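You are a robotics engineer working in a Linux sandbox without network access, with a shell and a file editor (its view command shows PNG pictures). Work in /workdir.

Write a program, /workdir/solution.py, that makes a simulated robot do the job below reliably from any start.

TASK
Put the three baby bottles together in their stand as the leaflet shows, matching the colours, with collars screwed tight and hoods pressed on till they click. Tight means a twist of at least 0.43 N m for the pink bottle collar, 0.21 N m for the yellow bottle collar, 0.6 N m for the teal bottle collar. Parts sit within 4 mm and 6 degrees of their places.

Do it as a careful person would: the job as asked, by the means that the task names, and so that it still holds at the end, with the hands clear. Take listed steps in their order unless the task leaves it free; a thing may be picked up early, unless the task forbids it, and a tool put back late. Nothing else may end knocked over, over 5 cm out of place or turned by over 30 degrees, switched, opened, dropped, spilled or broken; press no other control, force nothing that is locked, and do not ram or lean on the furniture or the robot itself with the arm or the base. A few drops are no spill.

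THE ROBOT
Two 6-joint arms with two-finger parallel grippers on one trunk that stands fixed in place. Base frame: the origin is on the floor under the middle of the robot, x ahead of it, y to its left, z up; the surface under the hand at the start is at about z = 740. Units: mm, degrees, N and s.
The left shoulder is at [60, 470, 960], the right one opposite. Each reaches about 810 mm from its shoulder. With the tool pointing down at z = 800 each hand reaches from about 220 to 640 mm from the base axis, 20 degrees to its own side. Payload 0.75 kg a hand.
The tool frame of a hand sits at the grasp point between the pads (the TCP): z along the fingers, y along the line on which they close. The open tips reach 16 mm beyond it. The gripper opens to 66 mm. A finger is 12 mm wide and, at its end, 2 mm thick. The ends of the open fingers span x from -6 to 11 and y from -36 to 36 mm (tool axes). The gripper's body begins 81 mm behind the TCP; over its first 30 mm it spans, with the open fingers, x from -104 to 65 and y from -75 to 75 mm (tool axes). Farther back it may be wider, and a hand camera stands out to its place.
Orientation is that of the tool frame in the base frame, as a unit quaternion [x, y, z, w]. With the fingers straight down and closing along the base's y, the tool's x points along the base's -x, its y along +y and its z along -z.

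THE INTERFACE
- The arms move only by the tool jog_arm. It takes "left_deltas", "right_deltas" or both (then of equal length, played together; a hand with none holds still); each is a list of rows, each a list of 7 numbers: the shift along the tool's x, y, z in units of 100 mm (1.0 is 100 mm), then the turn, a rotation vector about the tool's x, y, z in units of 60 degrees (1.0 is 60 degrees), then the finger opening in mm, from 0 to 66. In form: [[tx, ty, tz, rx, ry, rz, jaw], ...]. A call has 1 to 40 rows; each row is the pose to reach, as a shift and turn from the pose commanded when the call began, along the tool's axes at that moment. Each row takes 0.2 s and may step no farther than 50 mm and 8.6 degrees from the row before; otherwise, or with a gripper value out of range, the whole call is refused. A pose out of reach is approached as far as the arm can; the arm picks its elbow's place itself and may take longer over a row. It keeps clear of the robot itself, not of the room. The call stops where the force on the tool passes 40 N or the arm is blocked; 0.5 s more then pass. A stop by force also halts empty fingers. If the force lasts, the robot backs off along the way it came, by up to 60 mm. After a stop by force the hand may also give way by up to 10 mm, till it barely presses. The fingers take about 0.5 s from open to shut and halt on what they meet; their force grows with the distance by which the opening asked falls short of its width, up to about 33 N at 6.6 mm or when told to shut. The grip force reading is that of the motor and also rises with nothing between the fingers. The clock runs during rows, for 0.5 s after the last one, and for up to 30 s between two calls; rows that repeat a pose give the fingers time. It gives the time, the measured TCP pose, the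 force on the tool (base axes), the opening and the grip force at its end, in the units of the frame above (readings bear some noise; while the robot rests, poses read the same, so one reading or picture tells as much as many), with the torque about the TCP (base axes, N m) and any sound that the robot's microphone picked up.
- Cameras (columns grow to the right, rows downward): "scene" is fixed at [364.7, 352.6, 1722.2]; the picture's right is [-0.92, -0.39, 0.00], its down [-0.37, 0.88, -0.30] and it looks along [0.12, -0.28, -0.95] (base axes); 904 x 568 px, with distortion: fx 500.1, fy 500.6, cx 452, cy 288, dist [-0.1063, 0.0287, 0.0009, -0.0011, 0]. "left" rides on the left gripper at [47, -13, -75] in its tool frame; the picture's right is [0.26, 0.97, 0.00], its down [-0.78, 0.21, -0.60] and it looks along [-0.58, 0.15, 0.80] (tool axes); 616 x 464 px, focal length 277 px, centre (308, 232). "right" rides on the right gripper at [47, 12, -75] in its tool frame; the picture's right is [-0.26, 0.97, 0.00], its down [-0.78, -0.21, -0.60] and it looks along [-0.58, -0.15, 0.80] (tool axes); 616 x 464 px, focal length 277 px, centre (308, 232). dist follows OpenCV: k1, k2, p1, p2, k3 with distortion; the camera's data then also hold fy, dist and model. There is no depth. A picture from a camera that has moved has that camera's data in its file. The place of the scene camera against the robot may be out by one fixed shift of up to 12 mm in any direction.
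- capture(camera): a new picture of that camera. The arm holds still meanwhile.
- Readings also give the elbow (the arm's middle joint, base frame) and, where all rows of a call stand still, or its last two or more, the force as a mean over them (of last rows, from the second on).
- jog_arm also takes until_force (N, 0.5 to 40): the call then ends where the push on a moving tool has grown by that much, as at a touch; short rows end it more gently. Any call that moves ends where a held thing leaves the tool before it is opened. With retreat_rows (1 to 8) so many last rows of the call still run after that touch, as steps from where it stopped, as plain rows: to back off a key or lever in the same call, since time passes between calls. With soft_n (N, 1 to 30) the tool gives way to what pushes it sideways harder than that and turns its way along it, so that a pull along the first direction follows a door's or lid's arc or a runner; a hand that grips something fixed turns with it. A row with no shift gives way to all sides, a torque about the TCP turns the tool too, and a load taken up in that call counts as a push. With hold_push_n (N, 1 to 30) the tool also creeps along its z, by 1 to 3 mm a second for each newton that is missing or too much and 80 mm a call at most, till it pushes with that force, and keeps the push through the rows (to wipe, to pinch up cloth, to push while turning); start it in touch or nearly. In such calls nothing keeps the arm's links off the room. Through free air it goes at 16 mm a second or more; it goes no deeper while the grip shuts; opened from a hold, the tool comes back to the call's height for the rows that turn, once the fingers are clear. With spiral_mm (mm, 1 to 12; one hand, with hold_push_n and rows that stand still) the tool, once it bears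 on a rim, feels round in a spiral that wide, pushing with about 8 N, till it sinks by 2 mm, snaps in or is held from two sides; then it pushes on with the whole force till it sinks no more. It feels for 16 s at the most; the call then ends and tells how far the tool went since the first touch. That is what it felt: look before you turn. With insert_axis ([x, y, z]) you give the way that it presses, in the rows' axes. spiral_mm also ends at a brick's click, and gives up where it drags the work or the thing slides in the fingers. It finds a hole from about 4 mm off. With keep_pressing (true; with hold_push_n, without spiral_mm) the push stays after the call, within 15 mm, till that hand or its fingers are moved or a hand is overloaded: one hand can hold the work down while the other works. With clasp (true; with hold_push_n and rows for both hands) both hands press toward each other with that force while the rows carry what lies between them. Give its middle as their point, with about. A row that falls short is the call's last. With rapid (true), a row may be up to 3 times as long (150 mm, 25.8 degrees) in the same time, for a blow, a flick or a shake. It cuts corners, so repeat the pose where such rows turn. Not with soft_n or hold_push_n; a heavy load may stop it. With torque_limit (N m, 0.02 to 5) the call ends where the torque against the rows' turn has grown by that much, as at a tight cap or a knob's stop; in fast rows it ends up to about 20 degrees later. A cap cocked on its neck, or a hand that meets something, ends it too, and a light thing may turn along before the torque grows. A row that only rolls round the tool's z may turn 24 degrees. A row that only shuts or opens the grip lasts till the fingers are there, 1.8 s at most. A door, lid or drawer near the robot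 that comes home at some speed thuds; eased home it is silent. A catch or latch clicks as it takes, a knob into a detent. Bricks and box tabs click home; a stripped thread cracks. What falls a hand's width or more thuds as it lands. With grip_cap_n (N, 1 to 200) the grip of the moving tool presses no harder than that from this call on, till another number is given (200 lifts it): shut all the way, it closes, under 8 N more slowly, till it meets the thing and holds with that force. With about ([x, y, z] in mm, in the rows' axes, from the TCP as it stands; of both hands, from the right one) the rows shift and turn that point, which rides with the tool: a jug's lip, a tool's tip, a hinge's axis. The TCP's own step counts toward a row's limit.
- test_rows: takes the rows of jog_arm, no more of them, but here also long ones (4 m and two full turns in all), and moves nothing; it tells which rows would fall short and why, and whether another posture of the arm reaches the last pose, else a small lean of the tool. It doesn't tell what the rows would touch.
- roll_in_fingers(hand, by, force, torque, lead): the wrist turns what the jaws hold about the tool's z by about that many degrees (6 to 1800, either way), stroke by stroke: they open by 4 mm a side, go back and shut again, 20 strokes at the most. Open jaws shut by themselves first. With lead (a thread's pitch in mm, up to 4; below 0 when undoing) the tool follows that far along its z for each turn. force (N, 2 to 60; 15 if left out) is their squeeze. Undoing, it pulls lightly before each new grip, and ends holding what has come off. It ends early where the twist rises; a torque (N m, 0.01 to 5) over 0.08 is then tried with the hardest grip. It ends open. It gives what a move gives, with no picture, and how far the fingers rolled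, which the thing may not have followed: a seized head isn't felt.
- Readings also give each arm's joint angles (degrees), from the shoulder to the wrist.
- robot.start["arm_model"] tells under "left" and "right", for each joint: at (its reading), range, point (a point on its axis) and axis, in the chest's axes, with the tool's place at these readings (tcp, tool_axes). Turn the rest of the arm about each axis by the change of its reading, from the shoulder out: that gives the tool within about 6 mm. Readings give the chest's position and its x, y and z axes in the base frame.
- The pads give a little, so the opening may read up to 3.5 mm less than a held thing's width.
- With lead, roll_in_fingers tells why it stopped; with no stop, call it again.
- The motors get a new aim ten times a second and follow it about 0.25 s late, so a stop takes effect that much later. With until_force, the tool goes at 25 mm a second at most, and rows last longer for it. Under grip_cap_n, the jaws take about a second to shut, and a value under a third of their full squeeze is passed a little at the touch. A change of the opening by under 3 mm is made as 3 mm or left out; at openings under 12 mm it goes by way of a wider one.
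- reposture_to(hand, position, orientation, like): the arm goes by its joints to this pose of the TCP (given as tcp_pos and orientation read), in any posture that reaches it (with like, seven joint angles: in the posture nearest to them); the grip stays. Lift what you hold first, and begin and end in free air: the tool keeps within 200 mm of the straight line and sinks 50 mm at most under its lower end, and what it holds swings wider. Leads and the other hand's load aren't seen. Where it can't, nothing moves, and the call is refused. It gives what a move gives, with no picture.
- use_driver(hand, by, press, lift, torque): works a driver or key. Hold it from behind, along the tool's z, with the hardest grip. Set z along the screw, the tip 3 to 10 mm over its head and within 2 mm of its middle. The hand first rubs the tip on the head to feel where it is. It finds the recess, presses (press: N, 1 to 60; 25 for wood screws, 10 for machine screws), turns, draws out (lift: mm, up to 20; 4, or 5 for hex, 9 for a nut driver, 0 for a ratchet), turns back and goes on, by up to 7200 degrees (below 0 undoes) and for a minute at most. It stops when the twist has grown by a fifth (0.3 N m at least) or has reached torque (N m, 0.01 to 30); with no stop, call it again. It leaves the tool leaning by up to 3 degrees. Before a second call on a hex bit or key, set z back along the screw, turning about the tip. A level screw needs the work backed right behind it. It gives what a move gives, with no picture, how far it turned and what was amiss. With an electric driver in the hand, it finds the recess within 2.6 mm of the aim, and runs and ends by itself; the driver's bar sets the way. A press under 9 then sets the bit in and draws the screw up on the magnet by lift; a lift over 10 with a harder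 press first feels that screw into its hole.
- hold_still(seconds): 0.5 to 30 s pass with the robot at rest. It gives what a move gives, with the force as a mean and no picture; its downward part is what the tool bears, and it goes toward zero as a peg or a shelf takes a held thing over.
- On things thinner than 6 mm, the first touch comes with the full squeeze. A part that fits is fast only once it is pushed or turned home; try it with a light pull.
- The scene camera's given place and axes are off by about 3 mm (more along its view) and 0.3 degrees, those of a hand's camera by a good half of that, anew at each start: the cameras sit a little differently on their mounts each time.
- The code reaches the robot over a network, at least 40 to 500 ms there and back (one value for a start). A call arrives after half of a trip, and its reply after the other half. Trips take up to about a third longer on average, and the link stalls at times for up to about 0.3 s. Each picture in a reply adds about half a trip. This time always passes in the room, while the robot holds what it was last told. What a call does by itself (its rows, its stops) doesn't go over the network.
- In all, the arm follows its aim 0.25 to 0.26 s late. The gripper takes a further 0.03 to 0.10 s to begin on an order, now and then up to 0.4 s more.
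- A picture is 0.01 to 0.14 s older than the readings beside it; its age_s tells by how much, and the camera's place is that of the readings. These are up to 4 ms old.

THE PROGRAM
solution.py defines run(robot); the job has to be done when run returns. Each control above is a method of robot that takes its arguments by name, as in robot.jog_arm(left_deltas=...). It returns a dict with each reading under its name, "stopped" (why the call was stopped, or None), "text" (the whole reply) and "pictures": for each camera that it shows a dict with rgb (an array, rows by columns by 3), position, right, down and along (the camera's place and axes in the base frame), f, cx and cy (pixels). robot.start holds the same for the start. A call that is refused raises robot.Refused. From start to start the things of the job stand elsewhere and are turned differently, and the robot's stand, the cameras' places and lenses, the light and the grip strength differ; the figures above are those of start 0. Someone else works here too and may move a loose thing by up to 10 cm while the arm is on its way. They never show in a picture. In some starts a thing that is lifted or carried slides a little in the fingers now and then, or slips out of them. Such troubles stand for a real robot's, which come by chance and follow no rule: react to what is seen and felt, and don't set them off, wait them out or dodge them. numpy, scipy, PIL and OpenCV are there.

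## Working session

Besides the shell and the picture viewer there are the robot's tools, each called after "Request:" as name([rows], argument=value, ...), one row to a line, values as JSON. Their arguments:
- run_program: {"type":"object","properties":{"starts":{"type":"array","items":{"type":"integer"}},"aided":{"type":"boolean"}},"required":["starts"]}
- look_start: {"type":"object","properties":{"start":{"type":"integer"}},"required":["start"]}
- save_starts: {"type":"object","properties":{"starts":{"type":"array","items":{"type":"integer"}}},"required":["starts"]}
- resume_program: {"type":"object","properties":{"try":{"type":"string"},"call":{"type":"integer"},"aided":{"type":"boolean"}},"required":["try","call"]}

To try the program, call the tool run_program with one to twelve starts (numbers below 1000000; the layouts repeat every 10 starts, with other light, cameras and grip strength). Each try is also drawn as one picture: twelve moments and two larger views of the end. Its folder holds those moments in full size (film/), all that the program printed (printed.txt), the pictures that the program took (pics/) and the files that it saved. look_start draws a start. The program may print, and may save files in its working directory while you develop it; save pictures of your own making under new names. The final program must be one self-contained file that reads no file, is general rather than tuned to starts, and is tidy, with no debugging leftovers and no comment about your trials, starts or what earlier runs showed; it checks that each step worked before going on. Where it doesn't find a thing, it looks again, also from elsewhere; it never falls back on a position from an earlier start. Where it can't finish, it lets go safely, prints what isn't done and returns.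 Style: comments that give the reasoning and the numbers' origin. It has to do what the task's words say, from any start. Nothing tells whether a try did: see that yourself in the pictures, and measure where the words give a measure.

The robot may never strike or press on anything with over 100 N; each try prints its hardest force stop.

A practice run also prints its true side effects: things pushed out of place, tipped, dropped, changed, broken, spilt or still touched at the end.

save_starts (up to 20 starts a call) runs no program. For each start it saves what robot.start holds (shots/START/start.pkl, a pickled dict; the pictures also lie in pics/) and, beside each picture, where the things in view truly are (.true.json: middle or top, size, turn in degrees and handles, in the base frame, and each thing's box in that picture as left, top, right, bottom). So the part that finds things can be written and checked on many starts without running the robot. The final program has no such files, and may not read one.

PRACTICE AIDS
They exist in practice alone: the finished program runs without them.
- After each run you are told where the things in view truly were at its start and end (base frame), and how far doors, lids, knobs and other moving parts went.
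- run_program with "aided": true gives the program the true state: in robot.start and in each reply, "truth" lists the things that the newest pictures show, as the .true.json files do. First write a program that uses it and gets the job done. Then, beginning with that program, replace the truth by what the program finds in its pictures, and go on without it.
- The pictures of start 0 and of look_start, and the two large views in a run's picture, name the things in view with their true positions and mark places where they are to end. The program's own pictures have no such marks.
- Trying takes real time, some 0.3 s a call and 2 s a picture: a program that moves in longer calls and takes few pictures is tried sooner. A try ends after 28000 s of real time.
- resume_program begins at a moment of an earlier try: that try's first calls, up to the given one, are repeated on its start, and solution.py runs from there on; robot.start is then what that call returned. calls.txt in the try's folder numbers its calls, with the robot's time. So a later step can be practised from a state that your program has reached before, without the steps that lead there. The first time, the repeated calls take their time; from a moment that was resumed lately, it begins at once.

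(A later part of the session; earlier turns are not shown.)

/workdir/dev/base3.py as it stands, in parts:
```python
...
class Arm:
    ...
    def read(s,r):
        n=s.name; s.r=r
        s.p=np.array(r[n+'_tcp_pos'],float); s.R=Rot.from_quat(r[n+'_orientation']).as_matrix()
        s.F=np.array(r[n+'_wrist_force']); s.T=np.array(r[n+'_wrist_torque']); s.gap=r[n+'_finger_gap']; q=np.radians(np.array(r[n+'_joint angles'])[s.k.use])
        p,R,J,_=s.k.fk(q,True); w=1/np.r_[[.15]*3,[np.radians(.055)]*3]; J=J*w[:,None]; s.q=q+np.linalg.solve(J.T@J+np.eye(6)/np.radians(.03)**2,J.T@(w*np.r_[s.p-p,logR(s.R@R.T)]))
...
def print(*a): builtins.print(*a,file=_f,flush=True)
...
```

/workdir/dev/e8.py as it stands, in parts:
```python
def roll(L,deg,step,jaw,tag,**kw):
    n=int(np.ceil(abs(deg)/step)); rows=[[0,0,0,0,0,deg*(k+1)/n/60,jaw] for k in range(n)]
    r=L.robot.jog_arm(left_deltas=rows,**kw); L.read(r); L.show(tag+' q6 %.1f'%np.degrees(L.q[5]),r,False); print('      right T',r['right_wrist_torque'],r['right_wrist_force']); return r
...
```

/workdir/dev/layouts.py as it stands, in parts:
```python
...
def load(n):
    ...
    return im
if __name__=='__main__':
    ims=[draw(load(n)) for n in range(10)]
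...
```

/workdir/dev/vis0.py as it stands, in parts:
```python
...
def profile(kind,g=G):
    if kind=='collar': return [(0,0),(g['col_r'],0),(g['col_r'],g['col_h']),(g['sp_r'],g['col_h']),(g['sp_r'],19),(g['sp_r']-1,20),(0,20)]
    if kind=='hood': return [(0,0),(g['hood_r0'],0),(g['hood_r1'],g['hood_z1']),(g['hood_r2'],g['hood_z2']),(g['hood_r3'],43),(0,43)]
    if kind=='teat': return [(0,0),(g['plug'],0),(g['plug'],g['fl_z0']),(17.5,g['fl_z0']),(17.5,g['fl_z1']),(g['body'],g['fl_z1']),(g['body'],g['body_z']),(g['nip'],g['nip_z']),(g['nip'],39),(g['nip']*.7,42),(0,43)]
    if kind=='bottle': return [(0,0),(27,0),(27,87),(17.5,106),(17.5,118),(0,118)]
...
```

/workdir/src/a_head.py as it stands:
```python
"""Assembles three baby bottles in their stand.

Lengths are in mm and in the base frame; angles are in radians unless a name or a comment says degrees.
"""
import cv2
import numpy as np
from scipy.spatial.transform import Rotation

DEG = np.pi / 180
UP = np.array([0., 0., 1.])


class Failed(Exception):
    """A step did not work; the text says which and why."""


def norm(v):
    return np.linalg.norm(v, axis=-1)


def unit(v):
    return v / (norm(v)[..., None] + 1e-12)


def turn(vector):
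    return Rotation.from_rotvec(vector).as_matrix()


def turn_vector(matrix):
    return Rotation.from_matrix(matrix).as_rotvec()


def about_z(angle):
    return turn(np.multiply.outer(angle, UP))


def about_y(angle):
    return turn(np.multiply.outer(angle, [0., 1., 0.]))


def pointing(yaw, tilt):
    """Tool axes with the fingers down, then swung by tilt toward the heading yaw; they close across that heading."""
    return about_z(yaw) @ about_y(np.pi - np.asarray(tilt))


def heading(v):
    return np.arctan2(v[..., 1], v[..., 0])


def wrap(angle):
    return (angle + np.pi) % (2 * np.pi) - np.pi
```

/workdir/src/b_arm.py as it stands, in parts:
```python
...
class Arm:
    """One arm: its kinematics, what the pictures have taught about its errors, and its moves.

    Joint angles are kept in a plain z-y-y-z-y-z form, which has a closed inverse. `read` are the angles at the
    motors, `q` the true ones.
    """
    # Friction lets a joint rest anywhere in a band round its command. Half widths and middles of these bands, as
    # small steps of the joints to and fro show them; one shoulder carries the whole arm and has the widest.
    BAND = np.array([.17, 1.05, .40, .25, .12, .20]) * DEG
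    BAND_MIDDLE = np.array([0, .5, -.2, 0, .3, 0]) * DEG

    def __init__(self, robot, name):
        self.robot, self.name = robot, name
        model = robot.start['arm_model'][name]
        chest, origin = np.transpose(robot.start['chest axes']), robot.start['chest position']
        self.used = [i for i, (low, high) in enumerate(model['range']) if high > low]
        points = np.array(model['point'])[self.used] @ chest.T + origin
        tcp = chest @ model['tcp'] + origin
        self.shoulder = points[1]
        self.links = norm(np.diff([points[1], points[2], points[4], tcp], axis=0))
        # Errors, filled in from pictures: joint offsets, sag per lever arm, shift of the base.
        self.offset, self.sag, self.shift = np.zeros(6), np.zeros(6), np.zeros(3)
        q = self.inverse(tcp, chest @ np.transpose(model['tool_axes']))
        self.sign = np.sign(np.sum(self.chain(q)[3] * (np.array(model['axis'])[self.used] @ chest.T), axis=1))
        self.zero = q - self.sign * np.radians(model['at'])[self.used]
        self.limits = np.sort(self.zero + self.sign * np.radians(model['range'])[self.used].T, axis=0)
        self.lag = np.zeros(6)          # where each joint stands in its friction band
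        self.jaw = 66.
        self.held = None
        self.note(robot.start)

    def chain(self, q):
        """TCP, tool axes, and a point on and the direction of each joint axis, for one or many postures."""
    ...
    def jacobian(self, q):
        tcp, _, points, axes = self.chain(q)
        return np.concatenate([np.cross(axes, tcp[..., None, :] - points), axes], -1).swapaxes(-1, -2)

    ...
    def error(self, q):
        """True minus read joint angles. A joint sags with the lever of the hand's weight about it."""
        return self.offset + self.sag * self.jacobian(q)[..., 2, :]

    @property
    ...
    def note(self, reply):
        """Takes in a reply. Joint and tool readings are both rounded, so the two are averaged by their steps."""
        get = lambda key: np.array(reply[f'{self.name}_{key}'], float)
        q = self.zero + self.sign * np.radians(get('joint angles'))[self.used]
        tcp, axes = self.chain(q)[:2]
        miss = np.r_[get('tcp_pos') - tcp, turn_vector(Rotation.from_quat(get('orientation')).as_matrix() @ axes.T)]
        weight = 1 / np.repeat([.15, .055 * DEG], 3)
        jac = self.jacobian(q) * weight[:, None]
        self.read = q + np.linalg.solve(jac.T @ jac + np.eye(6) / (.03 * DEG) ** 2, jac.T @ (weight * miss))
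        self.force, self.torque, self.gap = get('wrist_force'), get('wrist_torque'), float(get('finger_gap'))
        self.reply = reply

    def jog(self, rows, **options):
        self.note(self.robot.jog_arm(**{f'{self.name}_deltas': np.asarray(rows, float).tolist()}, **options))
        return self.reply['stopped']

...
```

View /workdir/tmp/a.png

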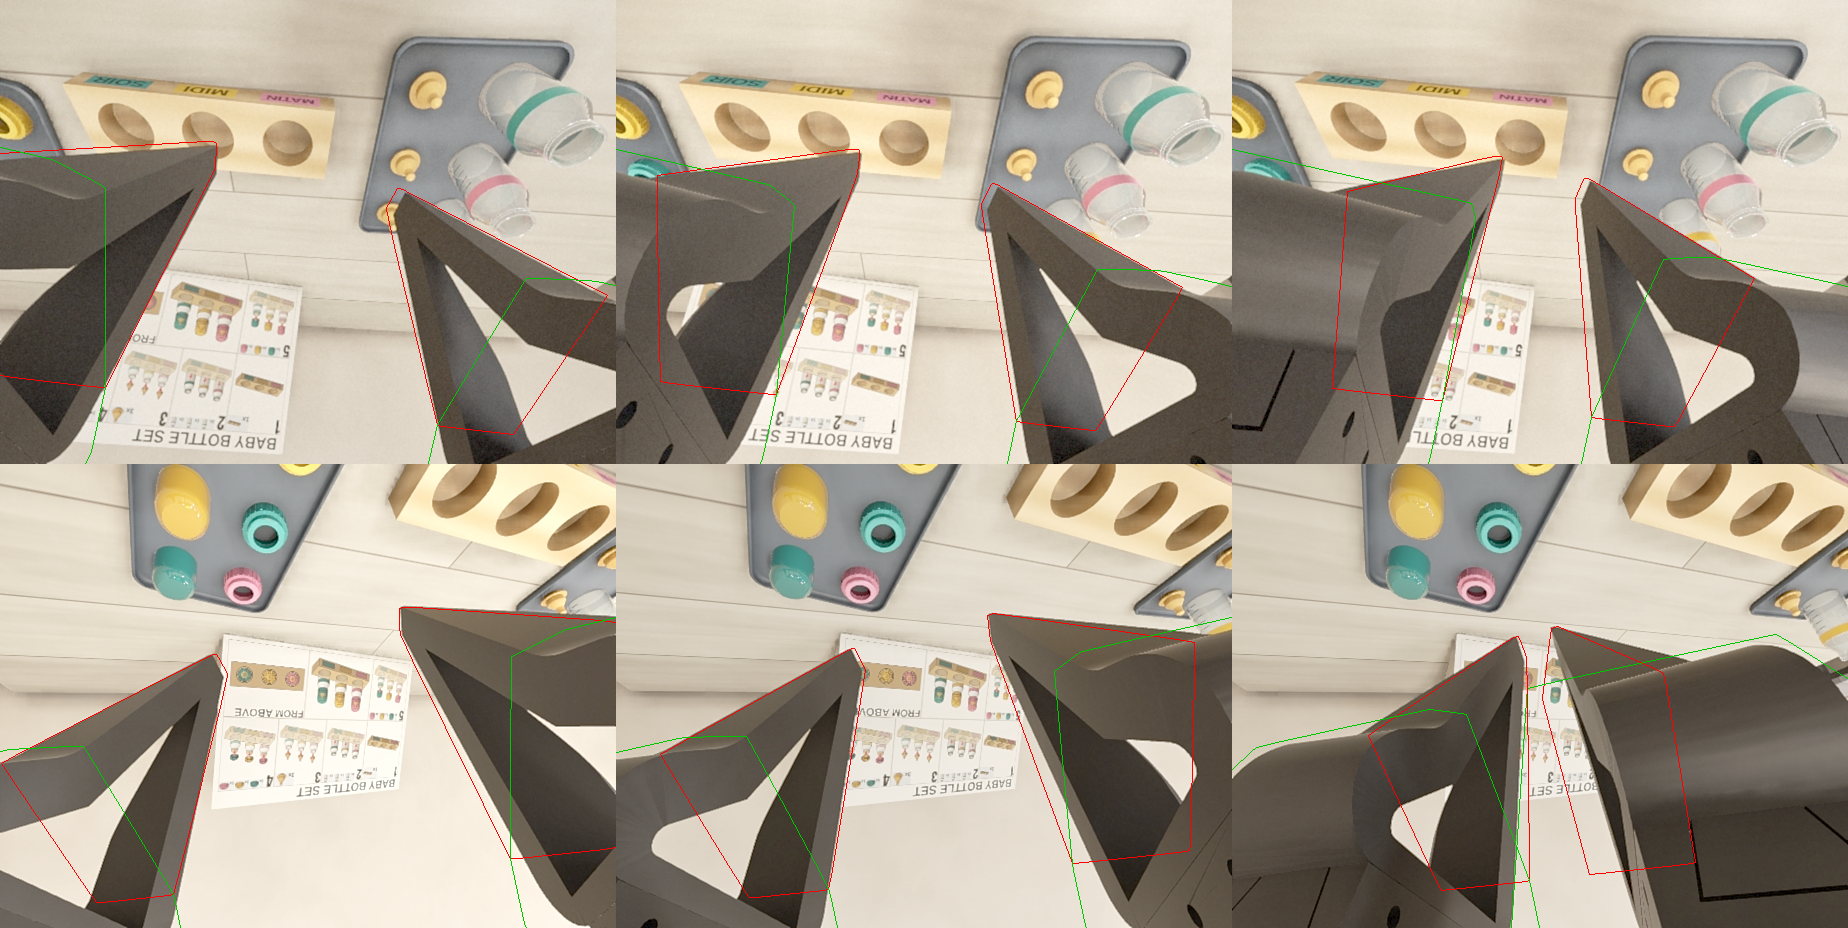

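```bash
cd /workdir && python3 - <<'E'
s=open('src/a_head.py').read()
s=s.replace("from scipy.spatial.transform import Rotation\n","from scipy.spatial import ConvexHull\nfrom scipy.spatial.transform import Rotation\n")
s=s.replace('''def wrap(angle):
    return (angle + np.pi) % (2 * np.pi) - np.pi
''','''def wrap(angle):
    return (angle + np.pi) % (2 * np.pi) - np.pi


def skew(v):
    return np.cross(np.eye(3), v)
''')
open('src/a_head.py','w').write(s.rstrip('\n')+'\n')
E
cat > src/b_shapes.py <<'E'


# -------------------------------------------------------------------------------------------------------- shapes
# Sizes are measured from pictures of the parts and of the hand.

TABLE_Z = 740.
TRAY_FLOOR = 5.
STAND_SIZE = np.array([270., 84., 36.])
WELL_PITCH, WELL_RADIUS, WELL_FLOOR = 88., 28., 6.
COLOURS = ('pink', 'yellow', 'teal')

# Each material's look as logarithms of brightness, red/green and blue/green, all against the table top.
PAINTS = dict(table=(0, 0, 0), pink=(-.25, .45, .21), yellow=(-.4, .18, -.9), teal=(-.6, -.7, 0),
              amber=(-.25, .17, -.53), wood=(.02, .07, -.2), shade=(-.7, .22, -.37), tray=(-.8, -.08, .13),
              glass=(-.2, -.04, .045), black=(-1.7, .07, -.09))
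PAINT = {name: i for i, name in enumerate(PAINTS)}
LOOKS = np.array(list(PAINTS.values()))
BEHIND = -1                         # stands for the paint of whatever lies behind an edge


def ring(radius, height, count=24):
    angle = np.arange(count) * 2 * np.pi / count
    return np.c_[radius * np.cos(angle), radius * np.sin(angle), np.full(count, height)]


def box(xs, ys, zs):
    return np.array([(x, y, z) for x in xs for y in ys for z in zs], float)


def circle_edge(radius, height):
    points = ring(radius, height, 48)
    return points, np.cross(UP, points) * 2 * np.pi / 48


def straight_edge(a, b, step=5.):
    a, b = np.array(a, float), np.array(b, float)
    count = int(norm(b - a) / step) + 1
    return a + (np.arange(count)[:, None] + .5) / count * (b - a), np.tile((b - a) / count, (count, 1))


class Shape:
    """A union of convex solids, each given as (corners, paint).

    `edges(eye)` yields the lines that a camera at `eye` can see, as (points, steps along the line, paint inside,
    paint outside, which points count). The inside is on the left of the steps.
    """
    vagueness = .25                 # how far the real thing may differ from this model

    def __init__(self, solids):
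        planes = [np.unique(ConvexHull(corners).equations.round(4), axis=0) for corners, _ in solids]
        self.solids, self.paints = solids, np.array([PAINT[paint] for _, paint in solids])
        self.firsts = np.cumsum([0] + [len(p) for p in planes[:-1]])
        self.normals, self.offsets = np.vstack(planes)[:, :3], np.vstack(planes)[:, 3]
        self.corners = np.vstack([corners for corners, _ in solids])
        self.middle = (self.corners.min(0) + self.corners.max(0)) / 2
        self.radius = norm(self.corners - self.middle).max()

    def distance(self, points):
        return np.maximum.reduceat(points @ self.normals.T + self.offsets, self.firsts, axis=-1).min(-1)

    def hit(self, eye, rays):
        """How far each ray goes till it enters the shape, and the paint there."""
        slope = rays @ self.normals.T + 1e-9
        depth = -(self.normals @ eye + self.offsets) / slope
        enter = np.maximum.reduceat(np.where(slope < 0, depth, 0), self.firsts, axis=1)
        leave = np.minimum.reduceat(np.where(slope > 0, depth, np.inf), self.firsts, axis=1)
        depth = np.where((enter > 0) & (enter < leave), enter, np.inf)
        return depth.min(1), self.paints[depth.argmin(1)]


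class Turned(Shape):
    """A body of revolution, from (radius, height) points; each stretch has the paint last named."""

    def __init__(self, *profile):
        self.profile, self.skins = [], []
        for item in profile:
            if isinstance(item, str):
                paint = item
            else:
                self.profile.append(item)
                self.skins.append(paint)
        self.stretches = list(zip(self.profile, self.profile[1:], self.skins[1:]))
        self.height = self.profile[-1][1]
        super().__init__([(np.vstack([ring(*a), ring(*b)]), paint) for a, b, paint in self.stretches if b[1] > a[1]])

    def edges(self, eye):
        around, away, last = unit(ring(1, 0, 48)), norm(eye[:2]) + 1e-6, None
        for (r0, z0), (r1, z1), paint in self.stretches:
            rise, taper = z1 - z0, r0 - r1
            front = rise * (around @ eye - r0) + taper * (eye[2] - z0) > 0
            if last:
                points, steps = circle_edge(r0, z0)
                yield points, steps, paint, None, front & ~last[0]
                yield points, -steps, last[1], None, last[0] & ~front
                yield points, steps, paint, last[1], front & last[0] & (paint != last[1])
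            last = front, paint
            cosine = (r0 - taper * (eye[2] - z0) / rise) / away if rise > 2 else 1
            for side in (1, -1) if abs(cosine) < 1 else ():
                out = about_z(heading(eye) + side * np.arccos(cosine))[:, 0]
                points, steps = straight_edge(r0 * out + z0 * UP, r1 * out + z1 * UP, 3.)
                yield points, side * steps, paint, None, True


class Stand(Shape):
    def __init__(self):
        x, y, z = STAND_SIZE / [2, 2, 1]
        self.outline = np.array([(x, y, 0), (-x, y, 0), (-x, -y, 0), (x, -y, 0)])
        self.wells = np.outer([-1, 0, 1], [WELL_PITCH, 0, 0])
        mouths = [(np.vstack([ring(WELL_RADIUS, z - 1), ring(WELL_RADIUS, z + .1)]) + w, 'shade') for w in self.wells]
        super().__init__([(box((-x, x), (-y, y), (z - .1, z)), 'wood'),
                          (box((-x, x), (-y, y), (0, z - .1)), 'shade')] + mouths)

    def edges(self, eye):
        top = STAND_SIZE[2] * UP
        for well in self.wells:
            points, steps = circle_edge(WELL_RADIUS, top[2])
            yield points + well, -steps, 'wood', 'shade', True
        for a, b in zip(self.outline, np.roll(self.outline, -1, axis=0)):
            front = np.cross(b - a, UP) @ (eye - a) > 0
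            yield *straight_edge(a + top, b + top), 'wood', 'shade' if front else None, True
            yield *straight_edge(a, b), 'shade', None, front


class Tray(Shape):
    vagueness = 1.
    HALF, RIM, CORNER = np.array([85., 130., 0.]), 12.4, 20.4

    def __init__(self):
        bends = ring(self.CORNER, 0, 12)
        self.outline = np.vstack([np.roll(bends, -3 * i, axis=0)[:4] + (self.HALF - self.CORNER) * [x, y, 0]
                                  for i, (x, y) in enumerate(((1, 1), (-1, 1), (-1, -1), (1, -1)))])
        slab = lambda corners, top: (np.vstack([corners, corners + top * UP]), 'tray')
        sides = [np.roll(self.outline, -4 * i - 2, axis=0)[:4] for i in range(4)]
        super().__init__([slab(self.outline, TRAY_FLOOR)] + [slab(side, self.RIM) for side in sides])

    def edges(self, eye):
        """Only the rim's far sides: the near ones merge with their shadows."""
        rim = self.outline + self.RIM * UP
        for a, b in zip(rim, np.roll(rim, -1, axis=0)):
            yield *straight_edge(a, b, 8.), 'tray', None, unit(np.cross(b - a, UP)) @ unit(eye - a) < .15


class Finger(Shape):
    """In tool axes, with the pad's face at y = 0; `side` is the sign of y on which the finger lies."""
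    vagueness = .15
    BLADE = np.array([(8.5, 0, 15.5), (-1.4, 0, 16.4), (8.5, 2, 15.5), (-1.4, 2, 16.4),
                      (23, 0, -43), (-12.5, 0, -53), (23, 17, -43), (-12.5, 19, -53)])
    ROOT = np.vstack([BLADE[4:], box((30,), (0, 25), (-50, -72)), box((-22,), (0, 25), (-60, -72))])

    def __init__(self, side):
        self.side = side
        super().__init__([(corners * [1, side, 1], 'black') for corners in (self.BLADE, self.ROOT)])

    def edges(self, eye):
        """The two long edges that stand out from the hand's own camera, and the tip between them."""
        corners = self.BLADE * [1, self.side, 1]
        for a, b, count in ((6, 2, 10), (0, 1, 2), (1, 5, 10)):
            points, steps = straight_edge(corners[a], corners[b])
            yield points, -self.side * steps, 'black', None, np.argsort(np.argsort(-points[:, 2])) < count


def part_shape(kind, colour):
    return {'bottle': lambda: Turned('glass', (0, 0), (27, 0), (27, 69.2), colour, (27, 84.1), 'glass', (27, 87),
                                     (17.5, 106), (17.5, 118), (0, 118)),
            'teat': lambda: Turned('amber', (0, 0), (12.6, 0), (12.6, 7.3), (17.5, 7.3), (17.5, 10.3), (12.6, 10.3),
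                                   (12.6, 19.2), (5.3, 30.1), (5.3, 39.5), (3.2, 43), (0, 43)),
            'collar': lambda: Turned(colour, (0, 0), (23.7, 0), (23.7, 13.1), (20.2, 13.1), (20.2, 19), (19.2, 20),
                                     (0, 20)),
            'hood': lambda: Turned(colour, (0, 0), (23.2, 0), (22.4, 31.6), (20.9, 37.8), (12.2, 43), (0, 43)),
            }[kind]()


# The gripper's body in tool axes: slide rail, spare camera block, wrist, and the camera on its own side.
def palm_shape(side):
    return Shape([(corners, 'black') for corners in (
        box((-28, 32), (-76, 76), (-120, -72)), box((-111, -25), (-22, 22), (-130, -81)),
        box((-30, 30), (-32, 32), (-230, -120)), box((25, 66), (-2 * side, 28 * side), (-97, -70)))])


def link_shape(length):
    return Shape([(np.vstack([ring(45, -35, 8), ring(45, length + 35, 8)]), 'black')])


TABLE = Shape([(box((175, 1000), (-900, 900), (TABLE_Z - 50, TABLE_Z)), 'table')])
PLATFORM = Shape([(box((-300, 175), (-700, 700), (600, 833)), 'black')])       # what the arms stand on
E
cat > src/c_belief.py <<'E'


# ------------------------------------------------------------------------------------------- what is known, and how well

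class Belief:
    """The errors of all poses and of both arms form one Gaussian, so a look at one thing also tells of the others.

    Each member owns some of its columns, and can `nudge` itself by a correction.
    """

    def __init__(self):
        self.cov, self.members = np.zeros((0, 0)), []

    def enrol(self, member, sigmas):
        first = len(self.cov)
        self.cov = np.pad(self.cov, (0, len(sigmas)))
        self.cov[first:, first:] = np.diag(np.square(sigmas))
        self.members.append(member)
        return slice(first, len(self.cov))

    def nudge(self, correction):
        for member in self.members:
            member.nudge(correction[member.columns])


class Body:
    """Something with a pose in the frame of its parent: an arm, another body, or None for the base frame."""

    def __init__(self, belief, name, shape=None):
        self.belief, self.name, self.shape = belief, name, shape
        self.columns = belief.enrol(self, np.zeros(6))
        self.parent, self.at, self.axes = None, np.zeros(3), np.eye(3)

    def put(self, parent, at, axes, shift, swing, pivot=None):
        """Starts afresh at a pose, with the doubts given as for `loosen`."""
        self.parent, self.at, self.axes = parent, np.array(at, float), axes
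        self.belief.cov[self.columns] = self.belief.cov[:, self.columns] = 0
        return self.loosen(shift, swing, pivot)

    def loosen(self, shift, swing, pivot=None):
        """Adds doubt: sigmas along, and in degrees about, the parent's axes; the swing is about `pivot`."""
        root = np.eye(6)
        if pivot is not None:
            root[:3, 3:] = skew(pivot - self.at)
        root = root * np.r_[shift * np.ones(3), swing * np.full(3, DEG)]
        self.belief.cov[self.columns, self.columns] += root @ root.T
        return self

    def nudge(self, correction):
        self.at, self.axes = self.at + correction[:3], turn(correction[3:]) @ self.axes

    def frame(self):
        return self.parent.pose() if self.parent else (np.zeros(3), np.eye(3))

    def pose(self):
        at, axes = self.frame()
        return at + axes @ self.at, axes @ self.axes

    def point(self, height=0.):
        at, axes = self.pose()
        return at + height * axes[:, 2]

    def motion(self, point):
        """How the errors shift a point that rides on this body (three rows), and turn the body (three rows)."""
        jac = self.parent.motion(point) if self.parent else np.zeros((6, len(self.belief.cov)))
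        at, axes = self.frame()
        lever = skew(at + axes @ self.at - point)
        jac[:, self.columns] += np.block([[axes, lever @ axes], [np.zeros((3, 3)), axes]])
        return jac
E
python3 - <<'E'
s=open('/workdir/src/b_arm.py').read()
s=s.replace("def __init__(self, robot, name):\n        self.robot, self.name = robot, name","def __init__(self, robot, belief, name):\n        self.robot, self.belief, self.name = robot, belief, name")
s=s.replace('''        # Errors, filled in from pictures: joint offsets, sag per lever arm, shift of the base.
        self.offset, self.sag, self.shift = np.zeros(6), np.zeros(6), np.zeros(3)
''','''        # Errors, learnt from pictures: joint offsets, sag per lever arm, play that comes and goes, shift of the base.
        self.errors = np.zeros(21)
        self.offset, self.sag, self.play, self.shift = np.split(self.errors, [6, 12, 18])
        self.columns = belief.enrol(self, np.r_[self.OFFSET, self.SAG, self.PLAY, 4, 4, 3])
''')
s=s.replace('''    BAND_MIDDLE = np.array([0, .5, -.2, 0, .3, 0]) * DEG
''','''    BAND_MIDDLE = np.array([0, .5, -.2, 0, .3, 0]) * DEG
    # Sigmas of the errors; together they make the 2 to 6 degrees by which the hand may differ from its reading.
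    OFFSET = np.array([1.5, 1.5, 1.5, 2.5, 2.5, 2.5]) * DEG
    SAG = np.array([0, 1, 1, 2, 2, 0]) * DEG / 1000
    PLAY = np.array([.06, .06, .06, .15, .15, .15]) * DEG
    PLAY_TRAVEL = 10 * DEG          # a joint forgets its play over about this much travel
''')
s=s.replace('''        self.held = None
        self.note(robot.start)
''','''        self.read = q
        side = -1 if name == 'left' else 1
        self.palm = palm_shape(side)
        self.link_shapes = [link_shape(length) for length in self.links[:2]]
        self.fingers = [Body(belief, 'finger', Finger(y)).put(self, (0, 0, 0), np.eye(3), 0, 0) for y in (-1, 1)]
        self.note(robot.start)
''')
s=s.replace('''        return self.offset + self.sag * self.jacobian(q)[..., 2, :]
''','''        return self.offset + self.sag * self.jacobian(q)[..., 2, :] + self.play * self.memory(q)

    def memory(self, q):
        return np.exp(-abs(q - self.read) / self.PLAY_TRAVEL)

    def nudge(self, correction):
        self.errors += correction

    def motion(self, point):
        """As Body.motion, for the hand."""
        joints = self.jacobian(self.q)
        joints[:3] += skew(self.pose()[0] - point) @ joints[3:]
        jac = np.zeros((6, len(self.belief.cov)))
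        jac[:, self.columns] = np.c_[joints, joints * self.jacobian(self.read)[2], joints, np.eye(6, 3)]
        return jac

    def solids(self):
        """The arm's own pieces as (shape, position, axes, owner)."""
        q = self.q
        joints = self.chain(q)[2] + self.shift
        links = [(shape, joints[i], about_z(q[0]) @ about_y(q[1:i + 1].sum()), self)
                 for i, shape in zip((1, 2), self.link_shapes)]
        return links + [(self.palm, *self.pose(), self)] + [(f.shape, *f.pose(), f) for f in self.fingers]
''')
s=s.replace('''        self.read = q + np.linalg.solve(jac.T @ jac + np.eye(6) / (.03 * DEG) ** 2, jac.T @ (weight * miss))
''','''        q = q + np.linalg.solve(jac.T @ jac + np.eye(6) / (.03 * DEG) ** 2, jac.T @ (weight * miss))
        kept, play, cov = self.memory(q), np.arange(12, 18) + self.columns.start, self.belief.cov
        self.play *= kept
        cov[play] *= kept[:, None]
        cov[:, play] *= kept
        cov[play, play] += (1 - kept ** 2) * self.PLAY ** 2
        self.read = q
''')
s=s.replace('''        self.reply = reply
''','''        self.reply = reply
        for finger in self.fingers:
            finger.at[1] = finger.shape.side * self.gap / 2
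''')
open('/workdir/src/d_arm.py','w').write('\n\n'+s.strip('\n')+'\n')
E
mv src/b_arm.py dev/b_arm_old.py
cat > src/e_vision.py <<'E'


# ------------------------------------------------------------------------------------------------------ pictures

CONTRAST = np.array([.15, 1., 1.])  # shading changes brightness far more than hue, so brightness counts little


def likeness(looks, paint):
    """1 for a pixel that looks like the paint, 0 for one that does not. Strong colours vary the most."""
    paint = LOOKS[paint]
    off = looks - paint
    hue = (off[..., 1] ** 2 + off[..., 2] ** 2) / (.12 + .4 * norm(paint[..., 1:])) ** 2
    return np.exp(-.5 * (hue + (off[..., 0] / .8) ** 2))


class Camera(Body):
    def __init__(self, robot, belief, name, arm=None):
        super().__init__(belief, name)
        picture = robot.start['pictures'][name]
        at, axes = arm.pose() if arm else (np.zeros(3), np.eye(3))
        view = turn(turn_vector(np.transpose([picture[key] for key in ('right', 'down', 'along')])))
        # The stated errors of the mounts; the scene camera has a shift of up to 12 mm on top.
        self.put(arm, (picture['position'] - at) @ axes, axes.T @ view, *((1.5, .2) if arm else (7., .3)))
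        self.whites = []            # the table's colour in its pictures so far


class Edges:
    """Points on a thing's visible edges: in its own frame, with their normals in the picture, paints and weights."""

    def __init__(self, points, normals, inside, outside, weights):
        self.points, self.normals, self.inside, self.outside, self.weights = points, normals, inside, outside, weights


class View:
    """One picture, with the means to fit the models of things to it."""
    BORDER = 60                     # room for what straightening the lens pushes outward

    def __init__(self, camera, picture, solids):
        self.camera, self.solids = camera, solids
        rgb, self.valid = picture['rgb'], np.ones(picture['rgb'].shape[:2], np.uint8)
        self.focal = np.array([picture['f'], picture.get('fy', picture['f'])])
        self.centre = np.array([picture['cx'], picture['cy']]) - .5
        if picture.get('dist') is not None:
            lens = lambda centre: np.r_[np.c_[np.diag(self.focal), centre], [[0, 0, 1]]]
            maps = cv2.initUndistortRectifyMap(lens(self.centre), np.array(picture['dist']), None,
                                               lens(self.centre + self.BORDER),
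                                               tuple(n + 2 * self.BORDER for n in rgb.shape[1::-1]), cv2.CV_32FC1)
            rgb, self.valid = cv2.remap(rgb, *maps, cv2.INTER_CUBIC), cv2.remap(self.valid, *maps, cv2.INTER_NEAREST)
            self.centre = self.centre + self.BORDER
        self.valid = cv2.erode(self.valid, np.ones((11, 11)), borderType=cv2.BORDER_CONSTANT, borderValue=0)
        self.rgb = cv2.GaussianBlur(rgb.astype(np.float32), (0, 0), .7)
        self.refresh()
        # 200 is a well lit table; the 12 keeps the grain of dark pixels from passing for colour.
        logs = np.log((self.rgb * (200 / self.white()).astype(np.float32) + 12) / 212)
        self.looks = np.dstack([logs.mean(2), logs[..., 0] - logs[..., 1], logs[..., 2] - logs[..., 1]])

    def refresh(self):
        self.eye, self.axes = self.camera.pose()
        self.scene = self.solids()

    def white(self):
        """The bare table's colour, which takes out the camera's cast and exposure."""
        pixels = np.mgrid[8:self.rgb.shape[1]:16, 8:self.rgb.shape[0]:16].reshape(2, -1).T
        depth, paint, _ = self.trace(pixels)
        spots = self.eye + self.rays(pixels) * np.minimum(depth, 1e4)[:, None]
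        near = (spots[:, 0] > 200) & (spots[:, 0] < 680) & (abs(spots[:, 1]) < 500)
        colours = self.sample(self.rgb, pixels)[(paint == PAINT['table']) & near & self.shows(pixels)]
        if len(colours) > 100 or not self.camera.whites:
            colours = colours if len(colours) > 10 else self.rgb.reshape(-1, 3)
            self.camera.whites.append(np.median(colours[colours.sum(1) >= np.median(colours.sum(1))], axis=0) * .96)
        return np.median(self.camera.whites[-7:], axis=0)

    def project(self, points):
        local = (points - self.eye) @ self.axes
        return local[..., :2] / np.maximum(local[..., 2:], 5) * self.focal + self.centre

    def rays(self, pixels):
        return unit(np.c_[(pixels - self.centre) / self.focal, np.ones(len(pixels))]) @ self.axes.T

    def shows(self, pixels):
        return self.sample(self.valid, pixels, cv2.INTER_NEAREST) > 0

    @staticmethod
    def sample(image, pixels, how=cv2.INTER_LINEAR):
        grid = np.asarray(pixels, np.float32).reshape((-1,) + pixels.shape[-2:])
        values = cv2.remap(image, grid, None, how, borderMode=cv2.BORDER_REPLICATE)
        return values.reshape(pixels.shape[:-1] + image.shape[2:])

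    def trace(self, pixels, instead=None):
        """Depth, paint and owner of what the model has at these pixels; `instead` is a solid in another place."""
        rays = self.rays(pixels)
        depth, paint = np.full(len(rays), np.inf), np.full(len(rays), PAINT['table'])
        owners = np.full(len(rays), None)
        for shape, at, axes, owner in [s for s in self.scene if not instead or s[3] is not instead[3]] + [instead]*bool(instead):
            middle = at + axes @ shape.middle - self.eye
            near = np.flatnonzero(middle @ middle - np.maximum(rays @ middle, 0) ** 2 < shape.radius ** 2)
            if len(near):
                far, skin = shape.hit((self.eye - at) @ axes, rays[near] @ axes)
                first = far < depth[near]
                depth[near[first]], paint[near[first]], owners[near[first]] = far[first], skin[first], owner
        return depth, paint, owners

    def edges(self, thing, at, axes):
        """The edges that the thing would show at this pose, or None."""
        parts = [(points[k], steps[k], np.full(k.sum(), PAINT[inside]), np.full(k.sum(), PAINT.get(outside, BEHIND)))
                 for points, steps, inside, outside, counts in thing.shape.edges((self.eye - at) @ axes)
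                 for k in [np.broadcast_to(counts, len(points))]]
        local, steps, inside, outside = map(np.concatenate, zip(*parts))
        points = at + local @ axes.T
        pixels = self.project(points)
        keep = ((points - self.eye) @ self.axes[:, 2] > 20) & self.shows(pixels)
        if keep.sum() < 4:
            return None
        local, steps, inside, outside, points, pixels = (a[keep] for a in (local, steps, inside, outside, points, pixels))
        along = (self.project(points + .1 * steps @ axes.T) - pixels) * 10
        normals = unit(along[:, ::-1] * [-1, 1])
        traced = self.trace(np.vstack([pixels, pixels - 2 * normals, pixels + 2.5 * normals]),
                            (thing.shape, at, axes, thing))
        depth, paint, owners = (a.reshape(3, -1) for a in traced)
        behind = depth - norm(points - self.eye)
        keep = ((behind[0] > -3) & (owners[1] == thing) & (paint[1] == inside)
                & np.where(outside == BEHIND, behind[2] > -3, (paint[2] == outside) & (owners[2] == thing)))
        # A point counts by the stretch of edge it stands for, and by the contrast to be expected there.
        contrast = np.sqrt((LOOKS[inside] - LOOKS[paint[2]]) ** 2 @ CONTRAST)
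        weights = np.minimum(norm(along) / 4, 1.5) * np.minimum(contrast / .3, 1)
        keep &= contrast > .05
        return Edges(*(a[keep] for a in (local, normals, inside, paint[2], weights))) if keep.sum() > 3 else None

    def response(self, edges, pixels, reach=2.):
        """For pixels[edge point, place]: from 0 to 1, how like the expected edge the picture is there."""
        step = reach * edges.normals[:, None]
        inner, outer = self.sample(self.looks, pixels - step), self.sample(self.looks, pixels + step)
        expected = LOOKS[edges.inside] - LOOKS[edges.outside]
        probe = expected * CONTRAST / (expected ** 2 @ CONTRAST)[:, None]
        share = ((inner - outer) @ probe[:, :, None])[..., 0]
        return np.clip(1.6 * share, 0, 1) * np.minimum(1.5 * likeness(inner, edges.inside[:, None]), 1)

    def slopes(self, points, middle):
        """Pixels per shift of, and turn about, `middle`: [point, pixel axis, 6]."""
        local = (points - self.eye) @ self.axes
        shift = (self.axes.T[:2] - (local[:, :2] / local[:, 2:])[..., None] * self.axes[:, 2])
        shift = shift * (self.focal / local[:, 2:])[..., None]
        return np.concatenate([shift, np.cross((points - middle)[:, None], shift)], axis=2)

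    def scatter(self, edges, at, axes, middle, root):
        """Tries poses drawn from the doubt (root @ root.T), and narrows down on the best. Gives its twist."""
        some = slice(None, None, 1 + len(edges.points) // 90)
        few = Edges(*(a[some] for a in vars(edges).values()))
        points = at + few.points @ axes.T
        pixels, slopes = self.project(points), self.slopes(points, middle) @ root
        best, spread, random = np.zeros(6), 1.3 * np.eye(6), np.random.default_rng(0)
        for _ in range(5):
            blur = np.sqrt(np.mean(norm(slopes @ spread) ** 2))
            if blur < 1:
                break
            tries = best + random.normal(size=(int(np.clip(30 * blur ** 2, 150, 2500)), 6)) @ spread.T
            tries[0] = best
            found = self.response(few, pixels[:, None] + (slopes @ tries.T).swapaxes(1, 2), np.clip(blur / 4, 2, 4))
            order = np.argsort(.01 * norm(tries) ** 2 - few.weights @ found / few.weights.sum())
            best = tries[order[0]]
            spread = np.linalg.cholesky(.3 * np.cov(tries[order[:12]].T) + .06 * spread @ spread.T)
        return root @ best

    def snap(self, edges, pixels, reach):
        """Looks along each normal for the edge. Gives where it is and how sure that is."""
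        steps = np.arange(-reach - 1, reach + 1.01, .5)
        line = pixels[:, None] + steps[:, None] * edges.normals[:, None]
        colours = self.sample(self.rgb, line)
        sharp, like = norm(colours[:, 2:] - colours[:, :-2]), self.response(edges, line[:, 1:-1])
        peaks = (sharp[:, 1:-1] >= sharp[:, :-2]) & (sharp[:, 1:-1] >= sharp[:, 2:])
        merit = peaks * (np.sqrt(sharp) * like)[:, 1:-1] * np.exp(-.5 * (steps[2:-2] / reach) ** 2)
        rows, k = np.arange(len(pixels)), merit.argmax(1) + 1
        a, b, c = (sharp[rows, k + i] for i in (-1, 0, 1))
        place = steps[k + 1] + np.clip(.25 * (a - c) / np.minimum(a - 2 * b + c, -1e-3), -.5, .5)
        return pixels + place[:, None] * edges.normals, like[rows, k] * np.minimum(b / 6, 1) * (merit.max(1) > 0)

    def evidence(self, fit, at, axes, middle, slack=.7):
        """Information matrix and vector of a fit on the thing's twist, with stray edge points weighted down."""
        points = at + fit.points @ axes.T
        misses = np.sum((fit.pixels - self.project(points)) * fit.normals, axis=1)
        slopes = np.sum(self.slopes(points, middle) * fit.normals[..., None], axis=1)
        agree = fit.sure / (1 + (misses / (2 * slack)) ** 2) ** 2
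        fit.quality = fit.weights @ agree / fit.weights.sum()
        weighted = slopes.T * fit.weights * agree / slack ** 2
        return weighted @ slopes, weighted @ misses

    def vagueness(self, thing, middle):
        """What no number of edge points can average out: the model's errors and a third of a pixel."""
        sigma = np.hypot(thing.shape.vagueness, norm(middle - self.eye) / self.focal[0] / 3)
        return np.diag(np.repeat([sigma, sigma / thing.shape.radius], 3) ** 2)

    def fit(self, thing, at, axes, doubt):
        """Fits the thing near a pose; `doubt` is the covariance of a twist about its middle. None if it is hidden."""
        middle = at + axes @ thing.shape.middle
        moved = lambda twist: (middle + twist[:3] + turn(twist[3:]) @ (at - middle), turn(twist[3:]) @ axes)
        doubt = doubt + self.vagueness(thing, middle)
        fit = self.edges(thing, at, axes)
        if not fit:
            return None
        twist = self.scatter(fit, at, axes, middle, np.linalg.cholesky(doubt))
        for reach in (4, 3, 2):
            fit = self.edges(thing, *moved(twist)) if reach != 3 and twist.any() else fit
            if not fit:
                return None
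            here, turned = moved(twist)
            fit.pixels, fit.sure = self.snap(fit, self.project(here + fit.points @ turned.T), reach)
            for _ in range(2):
                matrix, vector = self.evidence(fit, *moved(twist), middle + twist[:3], reach / 3)
                twist = np.linalg.solve(np.eye(6) + doubt @ matrix, doubt @ (vector + matrix @ twist))
        fit.thing, fit.pose, fit.extent = thing, moved(twist), 4 * fit.weights.sum()
        fit.surprise = np.sqrt(twist @ np.linalg.solve(doubt, twist))
        return fit

    def spots(self, paint, height, size, count):
        """Likely places of a patch of a paint and size at a height, as (position, yaw), the best first."""
        cell, corner = 4., np.array([180., -620.])
        grid = np.mgrid[:170, :310].transpose(1, 2, 0) * cell + corner
        points = np.dstack([grid, np.full(grid.shape[:2], height)])
        pixels = self.project(points)
        seen = self.shows(pixels) & ((points - self.eye) @ self.axes[:, 2] > 20)
        looks = self.sample(self.looks, pixels)
        plan = seen * (likeness(looks, PAINT[paint]) - likeness(looks, PAINT['table'])).astype(np.float32)
        span = int(norm(np.array(size)) / 2 / cell) + 5
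        offsets = np.mgrid[-span:span + 1, -span:span + 1].transpose(1, 2, 0) * cell
        yaws, scores = np.arange(0, 180, 5 if size[0] != size[1] else 180) * DEG, []
        for yaw in yaws:
            out = (abs(offsets @ about_z(yaw)[:2, :2]) - np.array(size) / 2).max(2)
            patch, border = (out < 0) & (out > -25), (out > 4) & (out < 16)
            scores.append(cv2.filter2D(plan, -1, patch / patch.sum() - border / border.sum()))
        score, yaw = np.max(scores, axis=0), yaws[np.argmax(scores, axis=0)]
        peaks = np.argwhere((score == cv2.dilate(score, np.ones((11, 11)))) & (score > .1) & seen)
        return [(points[i, j], yaw[i, j]) for i, j in sorted(peaks, key=lambda p: -score[tuple(p)])[:count]]
E
```

```text
(no output)
```

```bash
cd /workdir && cat > src/f_world.py <<'E'


# --------------------------------------------------------------------------------------------------------- things

class Thing(Body):
    # For a first search: the height and size of the patch of its paint that each kind shows from above.
    PATCHES = dict(tray=(10, (170, 260)), stand=(36, STAND_SIZE[:2]), bottle=(77, (36, 36)), teat=(12, (30, 30)),
                   collar=(15, (44, 44)), hood=(25, (44, 44)))

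    def __init__(self, belief, kind, paint):
        shape = Tray() if kind == 'tray' else Stand() if kind == 'stand' else part_shape(kind, paint)
        super().__init__(belief, f'{paint} {kind}' if paint in COLOURS else kind, shape)
        self.kind, self.paint = kind, paint
        self.known = False


class World:
    """The arms, the cameras and the things, kept up to date from pictures."""
    GOOD = .55                      # the share of a thing's expected edges that a picture must show
    SURPRISE = 6.                   # sigmas by which a fit may differ from what was believed

    def __init__(self, robot):
        self.robot, self.belief = robot, Belief()
        self.left, self.right = self.arms = [Arm(robot, self.belief, name) for name in ('left', 'right')]
        for arm in self.arms:
            arm.camera = Camera(robot, self.belief, arm.name, arm)
        self.overhead = Camera(robot, self.belief, 'scene')
        self.trays = [Thing(self.belief, 'tray', 'tray') for _ in range(2)]
        self.stand = Thing(self.belief, 'stand', 'wood')
        self.collars, self.hoods, self.bottles = ({colour: Thing(self.belief, kind, colour) for colour in COLOURS}
                                                  for kind in ('collar', 'hood', 'bottle'))
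        self.teats = [Thing(self.belief, 'teat', 'amber') for _ in COLOURS]
        self.things = [member for member in self.belief.members if isinstance(member, Thing)]

    def solids(self):
        room = [(shape, np.zeros(3), np.eye(3), None) for shape in (TABLE, PLATFORM)]
        return (room + [(thing.shape, *thing.pose(), thing) for thing in self.things if thing.known]
                + self.left.solids() + self.right.solids())

    def floor(self, point):
        """The height of what a loose part stands on there."""
        for tray in self.trays:
            at, axes = tray.pose()
            if tray.known and (abs((point - at) @ axes) < Tray.HALF)[:2].all():
                return TABLE_Z + TRAY_FLOOR
        return TABLE_Z

    def photograph(self, camera):
        return View(camera, self.robot.capture(camera=camera.name)['pictures'][camera.name], self.solids)

    def relative(self, view, thing):
        """The thing's middle, and how the errors twist the thing about it as seen from the camera."""
        at, axes = thing.pose()
        middle = at + axes @ thing.shape.middle
        return middle, thing.motion(middle) - view.camera.motion(middle)

    def update(self, view, things):
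        """Corrects the belief by those of the things that the picture shows where expected. Gives all fits.

        The largest go first, and each narrows the search for the next. The update is worked out anew from the
        same start each time, as the first corrections are too large to be linear.
        """
        belief, fits, taken = self.belief, {}, []
        prior, total = belief.cov, np.zeros(len(belief.cov))
        extents = {thing: edges.weights.sum() for thing in things for edges in [view.edges(thing, *thing.pose())] if edges}
        queue = sorted(extents, key=lambda thing: (thing.name != 'finger', -extents[thing]))
        again = []
        while queue:
            thing = queue.pop(0)
            jac = self.relative(view, thing)[1]
            doubt = jac @ belief.cov @ jac.T
            fit = fits[thing] = view.fit(thing, *thing.pose(), doubt)
            if not fit:
                continue
            fit.good = fit.extent > 24 and fit.quality > self.GOOD and fit.surprise < self.SURPRISE
            if not fit.good:
                if thing not in again and len(taken) < len(extents) // 2:
                    again.append(thing)
                    queue.append(thing)
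                continue
            taken.append(fit)
            for _ in range(2 if len(taken) < 5 else 1):
                matrix, vector = np.zeros_like(prior), np.zeros_like(total)
                for other in taken:
                    middle, jac = self.relative(view, other.thing)
                    own, pull = view.evidence(other, *other.thing.pose(), middle)
                    blunt = np.linalg.inv(np.eye(6) + own @ view.vagueness(other.thing, middle))
                    matrix += jac.T @ blunt @ own @ jac
                    vector += jac.T @ blunt @ pull
                cov = np.linalg.solve(np.eye(len(prior)) + prior @ matrix, prior)
                step = cov @ (vector + matrix @ total) - total
                belief.cov, total = (cov + cov.T) / 2, total + step
                belief.nudge(step)
                view.refresh()
        return {thing: fit for thing, fit in fits.items() if fit}

    def search(self, view, thing):
        """Looks for a loose thing all over the picture, and sets it where it is found."""
        height, size = thing.PATCHES[thing.kind]
        part, best = isinstance(thing.shape, Turned), None
        others = [other.point() for other in self.things if other.known and other is not thing
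                  and (isinstance(other.shape, Turned) if part else other.kind == thing.kind)]
        for spot, yaw in view.spots(thing.paint, TABLE_Z + height, size, 10 if thing.kind == 'teat' else 4):
            if thing.kind == 'bottle':
                spot = spot + 20 * unit((spot - view.eye) * [1, 1, 0])      # the band shows on the near side
            at = np.r_[spot[:2], self.floor(spot) if part else TABLE_Z]
            if any(norm((at - other)[:2]) < (30 if part else 150) for other in others):
                continue
            fit = view.fit(thing, at, about_z(yaw), np.diag(np.r_[7, 7, 1, np.array([.3, .3, 3]) * DEG] ** 2))
            if fit and fit.extent > 30 and fit.quality > (best.quality if best else self.GOOD + .05):
                best = fit
        if best:
            at, axes = best.pose
            at[2] = self.floor(at) if part else TABLE_Z
            thing.put(None, at, about_z(heading(axes[:, 0])), (10, 10, .2), (.05, .05, 0 if part else 3))
            thing.known = True
            view.refresh()
            self.update(view, [thing])
        return best

    def look(self, camera):
        view = self.photograph(camera)
        fingers = camera.parent.fingers if camera.parent else []
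        view.fits = self.update(view, fingers + [thing for thing in self.things if thing.known])
        for thing in self.things:
            if not thing.known and (camera.parent or thing.kind != 'bottle'):
                view.fits[thing] = self.search(view, thing)
        return view
E
python3 - <<'E'
s=open('/workdir/src/e_vision.py').read()
s=s.replace('''        misses = np.sum((fit.pixels - self.project(points)) * fit.normals, axis=1)
''','''        misses = np.sum((fit.pixels - self.project(points)) * fit.normals, axis=1)
''')
open('/workdir/src/e_vision.py','w').write(s)
E
cat > dev/off.py <<'E'
import pickle,sys,glob,time,cv2,numpy as np
np.set_printoptions(suppress=True,precision=1,linewidth=220)
def source(files='abcdef'): return ''.join(open(f).read() for f in sorted(glob.glob('/workdir/src/*.py')) if f.split('/')[-1][0] in files)
open('/workdir/tmp/m.py','w').write(source('abcdefgh')) ; sys.path.insert(0,'/workdir/tmp')
import m; from m import *
class Fake:
    def __init__(s,start): s.start=start
    def capture(s,camera): return s.next
def decode(r):
    r=dict(r); r['pictures']={k:{**v,'rgb':cv2.imdecode(v['rgb'],1)} for k,v in r['pictures'].items()}; return r
def truth_of(th,tr):
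    c=[t for t in tr if (th.name.split()[-1]==t['name'].split()[-1]) and (th.paint not in COLOURS or th.paint in t['name'])]
    return min(c,key=lambda t:norm(np.array(t['centre'])-th.point())) if c else None
def draw(view,fits,sc=1):
    im=cv2.resize(np.clip(view.rgb,0,255).astype(np.uint8),None,fx=sc,fy=sc,interpolation=cv2.INTER_CUBIC)
    for th,f in fits.items():
        if not f: continue
        at,ax=th.pose(); u=view.project(at+f.points@ax.T); e=abs(np.sum((f.pixels-u)*f.normals,1))
        for p,ok in zip(u,(e<1.2)&(f.sure>.3)): cv2.circle(im,tuple((((p+.5)*sc-.5)*8).astype(int)),8,(0,255,0) if ok else (255,0,0),-1,shift=3)
        cv2.putText(im,f'{f.quality:.2f}',tuple((u.mean(0)*sc).astype(int)),0,.4,(0,0,255),1)
    return im
def short(th): return ''.join(w[0] for w in th.name.split()) if ' ' in th.name else th.name[:2]
def replay(path,show=False,keep=None,hook=None):
    st,calls=pickle.load(open(path,'rb')); rb=Fake(st); w=World(rb); tr={}; n=0; ims=[]
    for name,kw,r in calls:
        if name!='capture':
            for a in w.arms: a.note(r)
            continue
        rb.next=decode(r); cam={'scene':w.overhead,'left':w.left.camera,'right':w.right.camera}[kw['camera']]
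        for t in r['truth']: tr[t['name'],round(t['centre'][0]/30),round(t['centre'][1]/30)]=t
        t0=time.time(); v=w.look(cam)
        if hook: hook(w,v)
        if show: print(n,kw['camera'][0],f'{time.time()-t0:.1f}s',' '.join(f"{short(t)}:{f.quality:.2f}/{f.surprise:.1f}{'' if getattr(f,'good',1) else '!%d'%f.extent}" for t,f in v.fits.items() if f))
        if keep and n in keep: ims.append(draw(v,v.fits))
        n+=1
    return w,list(tr.values()),ims
def report(w,tr):
    P=[(t,np.array(truth_of(t,tr)['centre'][:2])) for t in w.things if t.known and truth_of(t,tr)]
    A=np.array([t.point()[:2] for t,_ in P]); B=np.array([p for _,p in P]); a,b=A-A.mean(0),B-B.mean(0)
    ang=np.arctan2(np.sum(a[:,0]*b[:,1]-a[:,1]*b[:,0]),np.sum(a*b)); E=a@about_z(ang)[:2,:2].T-b
    print('shift',A.mean(0)-B.mean(0),f'{ang/DEG:.2f}','missing',[t.name for t in w.things if not t.known],' '.join(f'{short(t)}{norm(e):.1f}' for (t,_),e in zip(P,E)))
if __name__=='__main__':
    keep=[int(k) for k in sys.argv[2].split(',')] if len(sys.argv)>2 else None
    for s in sys.argv[1].split(','):
        w,tr,ims=replay(f'/workdir/runs/014_start{s}/calls.pkl',keep is not None,keep); report(w,tr)
        if keep:
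            for a in w.arms: print(a.name,a.offset/DEG,a.sag/DEG*1000,a.shift,a.camera.at)
            ims=[cv2.resize(i,(616,464)) if i.shape[1]!=616 else i for i in ims]; ims+=[ims[0]*0]*(-len(ims)%3)
            cv2.imwrite('/workdir/tmp/a.png',np.vstack([np.hstack(ims[k:k+3]) for k in range(0,len(ims),3)])[...,::-1])
E
python3 dev/off.py 2 0,1,2,4,7,8
```

```text
0 s 2.2s tr:0.87/1.0 tr:0.83/1.2 st:0.83/1.2 pc:0.74/0.4 yc:0.74/0.3 ph:0.75/1.7 yh:0.77/1.2 th:0.71/2.2 te:0.84/0.2 te:0.82/0.8 te:0.76/0.7
1 l 0.6s tr:0.58/2.2 st:0.23/0.3!32 te:0.77/1.3 te:0.94/1.4 te:0.85/1.8
2 l 0.6s st:0.95/1.9 tr:0.78/0.7 te:0.87/0.5 te:0.68/1.6 te:0.85/0.6
3 l 0.8s tr:0.53/0.3 te:0.81/1.0 te:0.74/0.9 te:0.72/0.7 pb:0.70/1.3 yb:0.75/1.4 tb:0.73/4.3
4 l 0.4s st:0.75/1.1 te:0.70/0.9 pb:0.67/0.9 te:0.80/0.6 yc:0.70/0.3 tb:0.49/1.9!37 yb:0.65/0.2 tr:0.98/0.3!15 ph:0.95/0.3!8
5 l 0.3s st:0.89/1.0 tr:0.85/0.6 yc:0.81/0.4 ph:0.77/0.6 yh:0.79/0.7 th:0.75/0.4 pc:0.75/0.2
6 l 0.3s tb:0.68/0.8 pb:0.66/1.1 tr:0.77/1.4 te:0.79/0.5 yb:0.69/0.3 te:0.74/0.5 te:0.88/0.4
7 r 0.5s tr:0.75/2.5 yc:0.60/1.0 yh:0.67/2.2 th:0.54/2.5!134 pc:0.64/1.3 ph:0.77/0.8 st:0.83/1.0 tr:0.99/0.7!23 tc:0.77/0.5
8 r 0.2s tr:0.85/1.6 tc:0.73/1.1 ph:0.84/2.3 yh:0.78/0.7 th:0.73/0.8 pc:0.84/0.2
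9 r 0.4s st:0.78/2.6 tr:0.66/2.4 ph:0.79/1.5 yc:0.80/0.3 yh:0.73/1.1 tc:0.83/0.4 th:0.73/0.4 pc:0.79/0.6 te:0.85/0.8 tr:0.86/0.3
10 r 0.4s st:0.86/2.0 tr:0.96/0.2 tb:0.60/0.6 pb:0.62/0.3 yb:0.71/0.5 tc:0.77/0.3 tr:0.84/1.1 te:0.86/0.5 te:0.88/0.4 te:0.84/0.4
11 r 0.2s tr:0.82/2.0 yh:0.74/1.5 tc:0.79/0.6 th:0.62/0.9 pc:0.77/0.8 st:0.86/0.6 ph:0.75/0.7
shift [0.2 2.8] 0.11 missing [] tr0.2 tr0.7 st0.8 pc0.7 yc0.6 tc0.3 ph0.7 yh0.6 th0.8 pb0.6 yb0.8 tb1.1 te0.8 te0.6 te0.3
left [ 1.  -0.1  0.1 -3.5 -2.3 -2. ] [ 0.  -0.   0.1 -0.2 -0.6  0. ] [-6.8  6.4  1.2] [ 46.  -12.9 -75.8]
right [ 0.2  0.8 -0.8 -0.4  4.1  5.1] [ 0.   0.9  0.6  0.8 -0.3  0. ] [ 8.2  0.9 -1.8] [ 46.3  12.2 -74.3]
```

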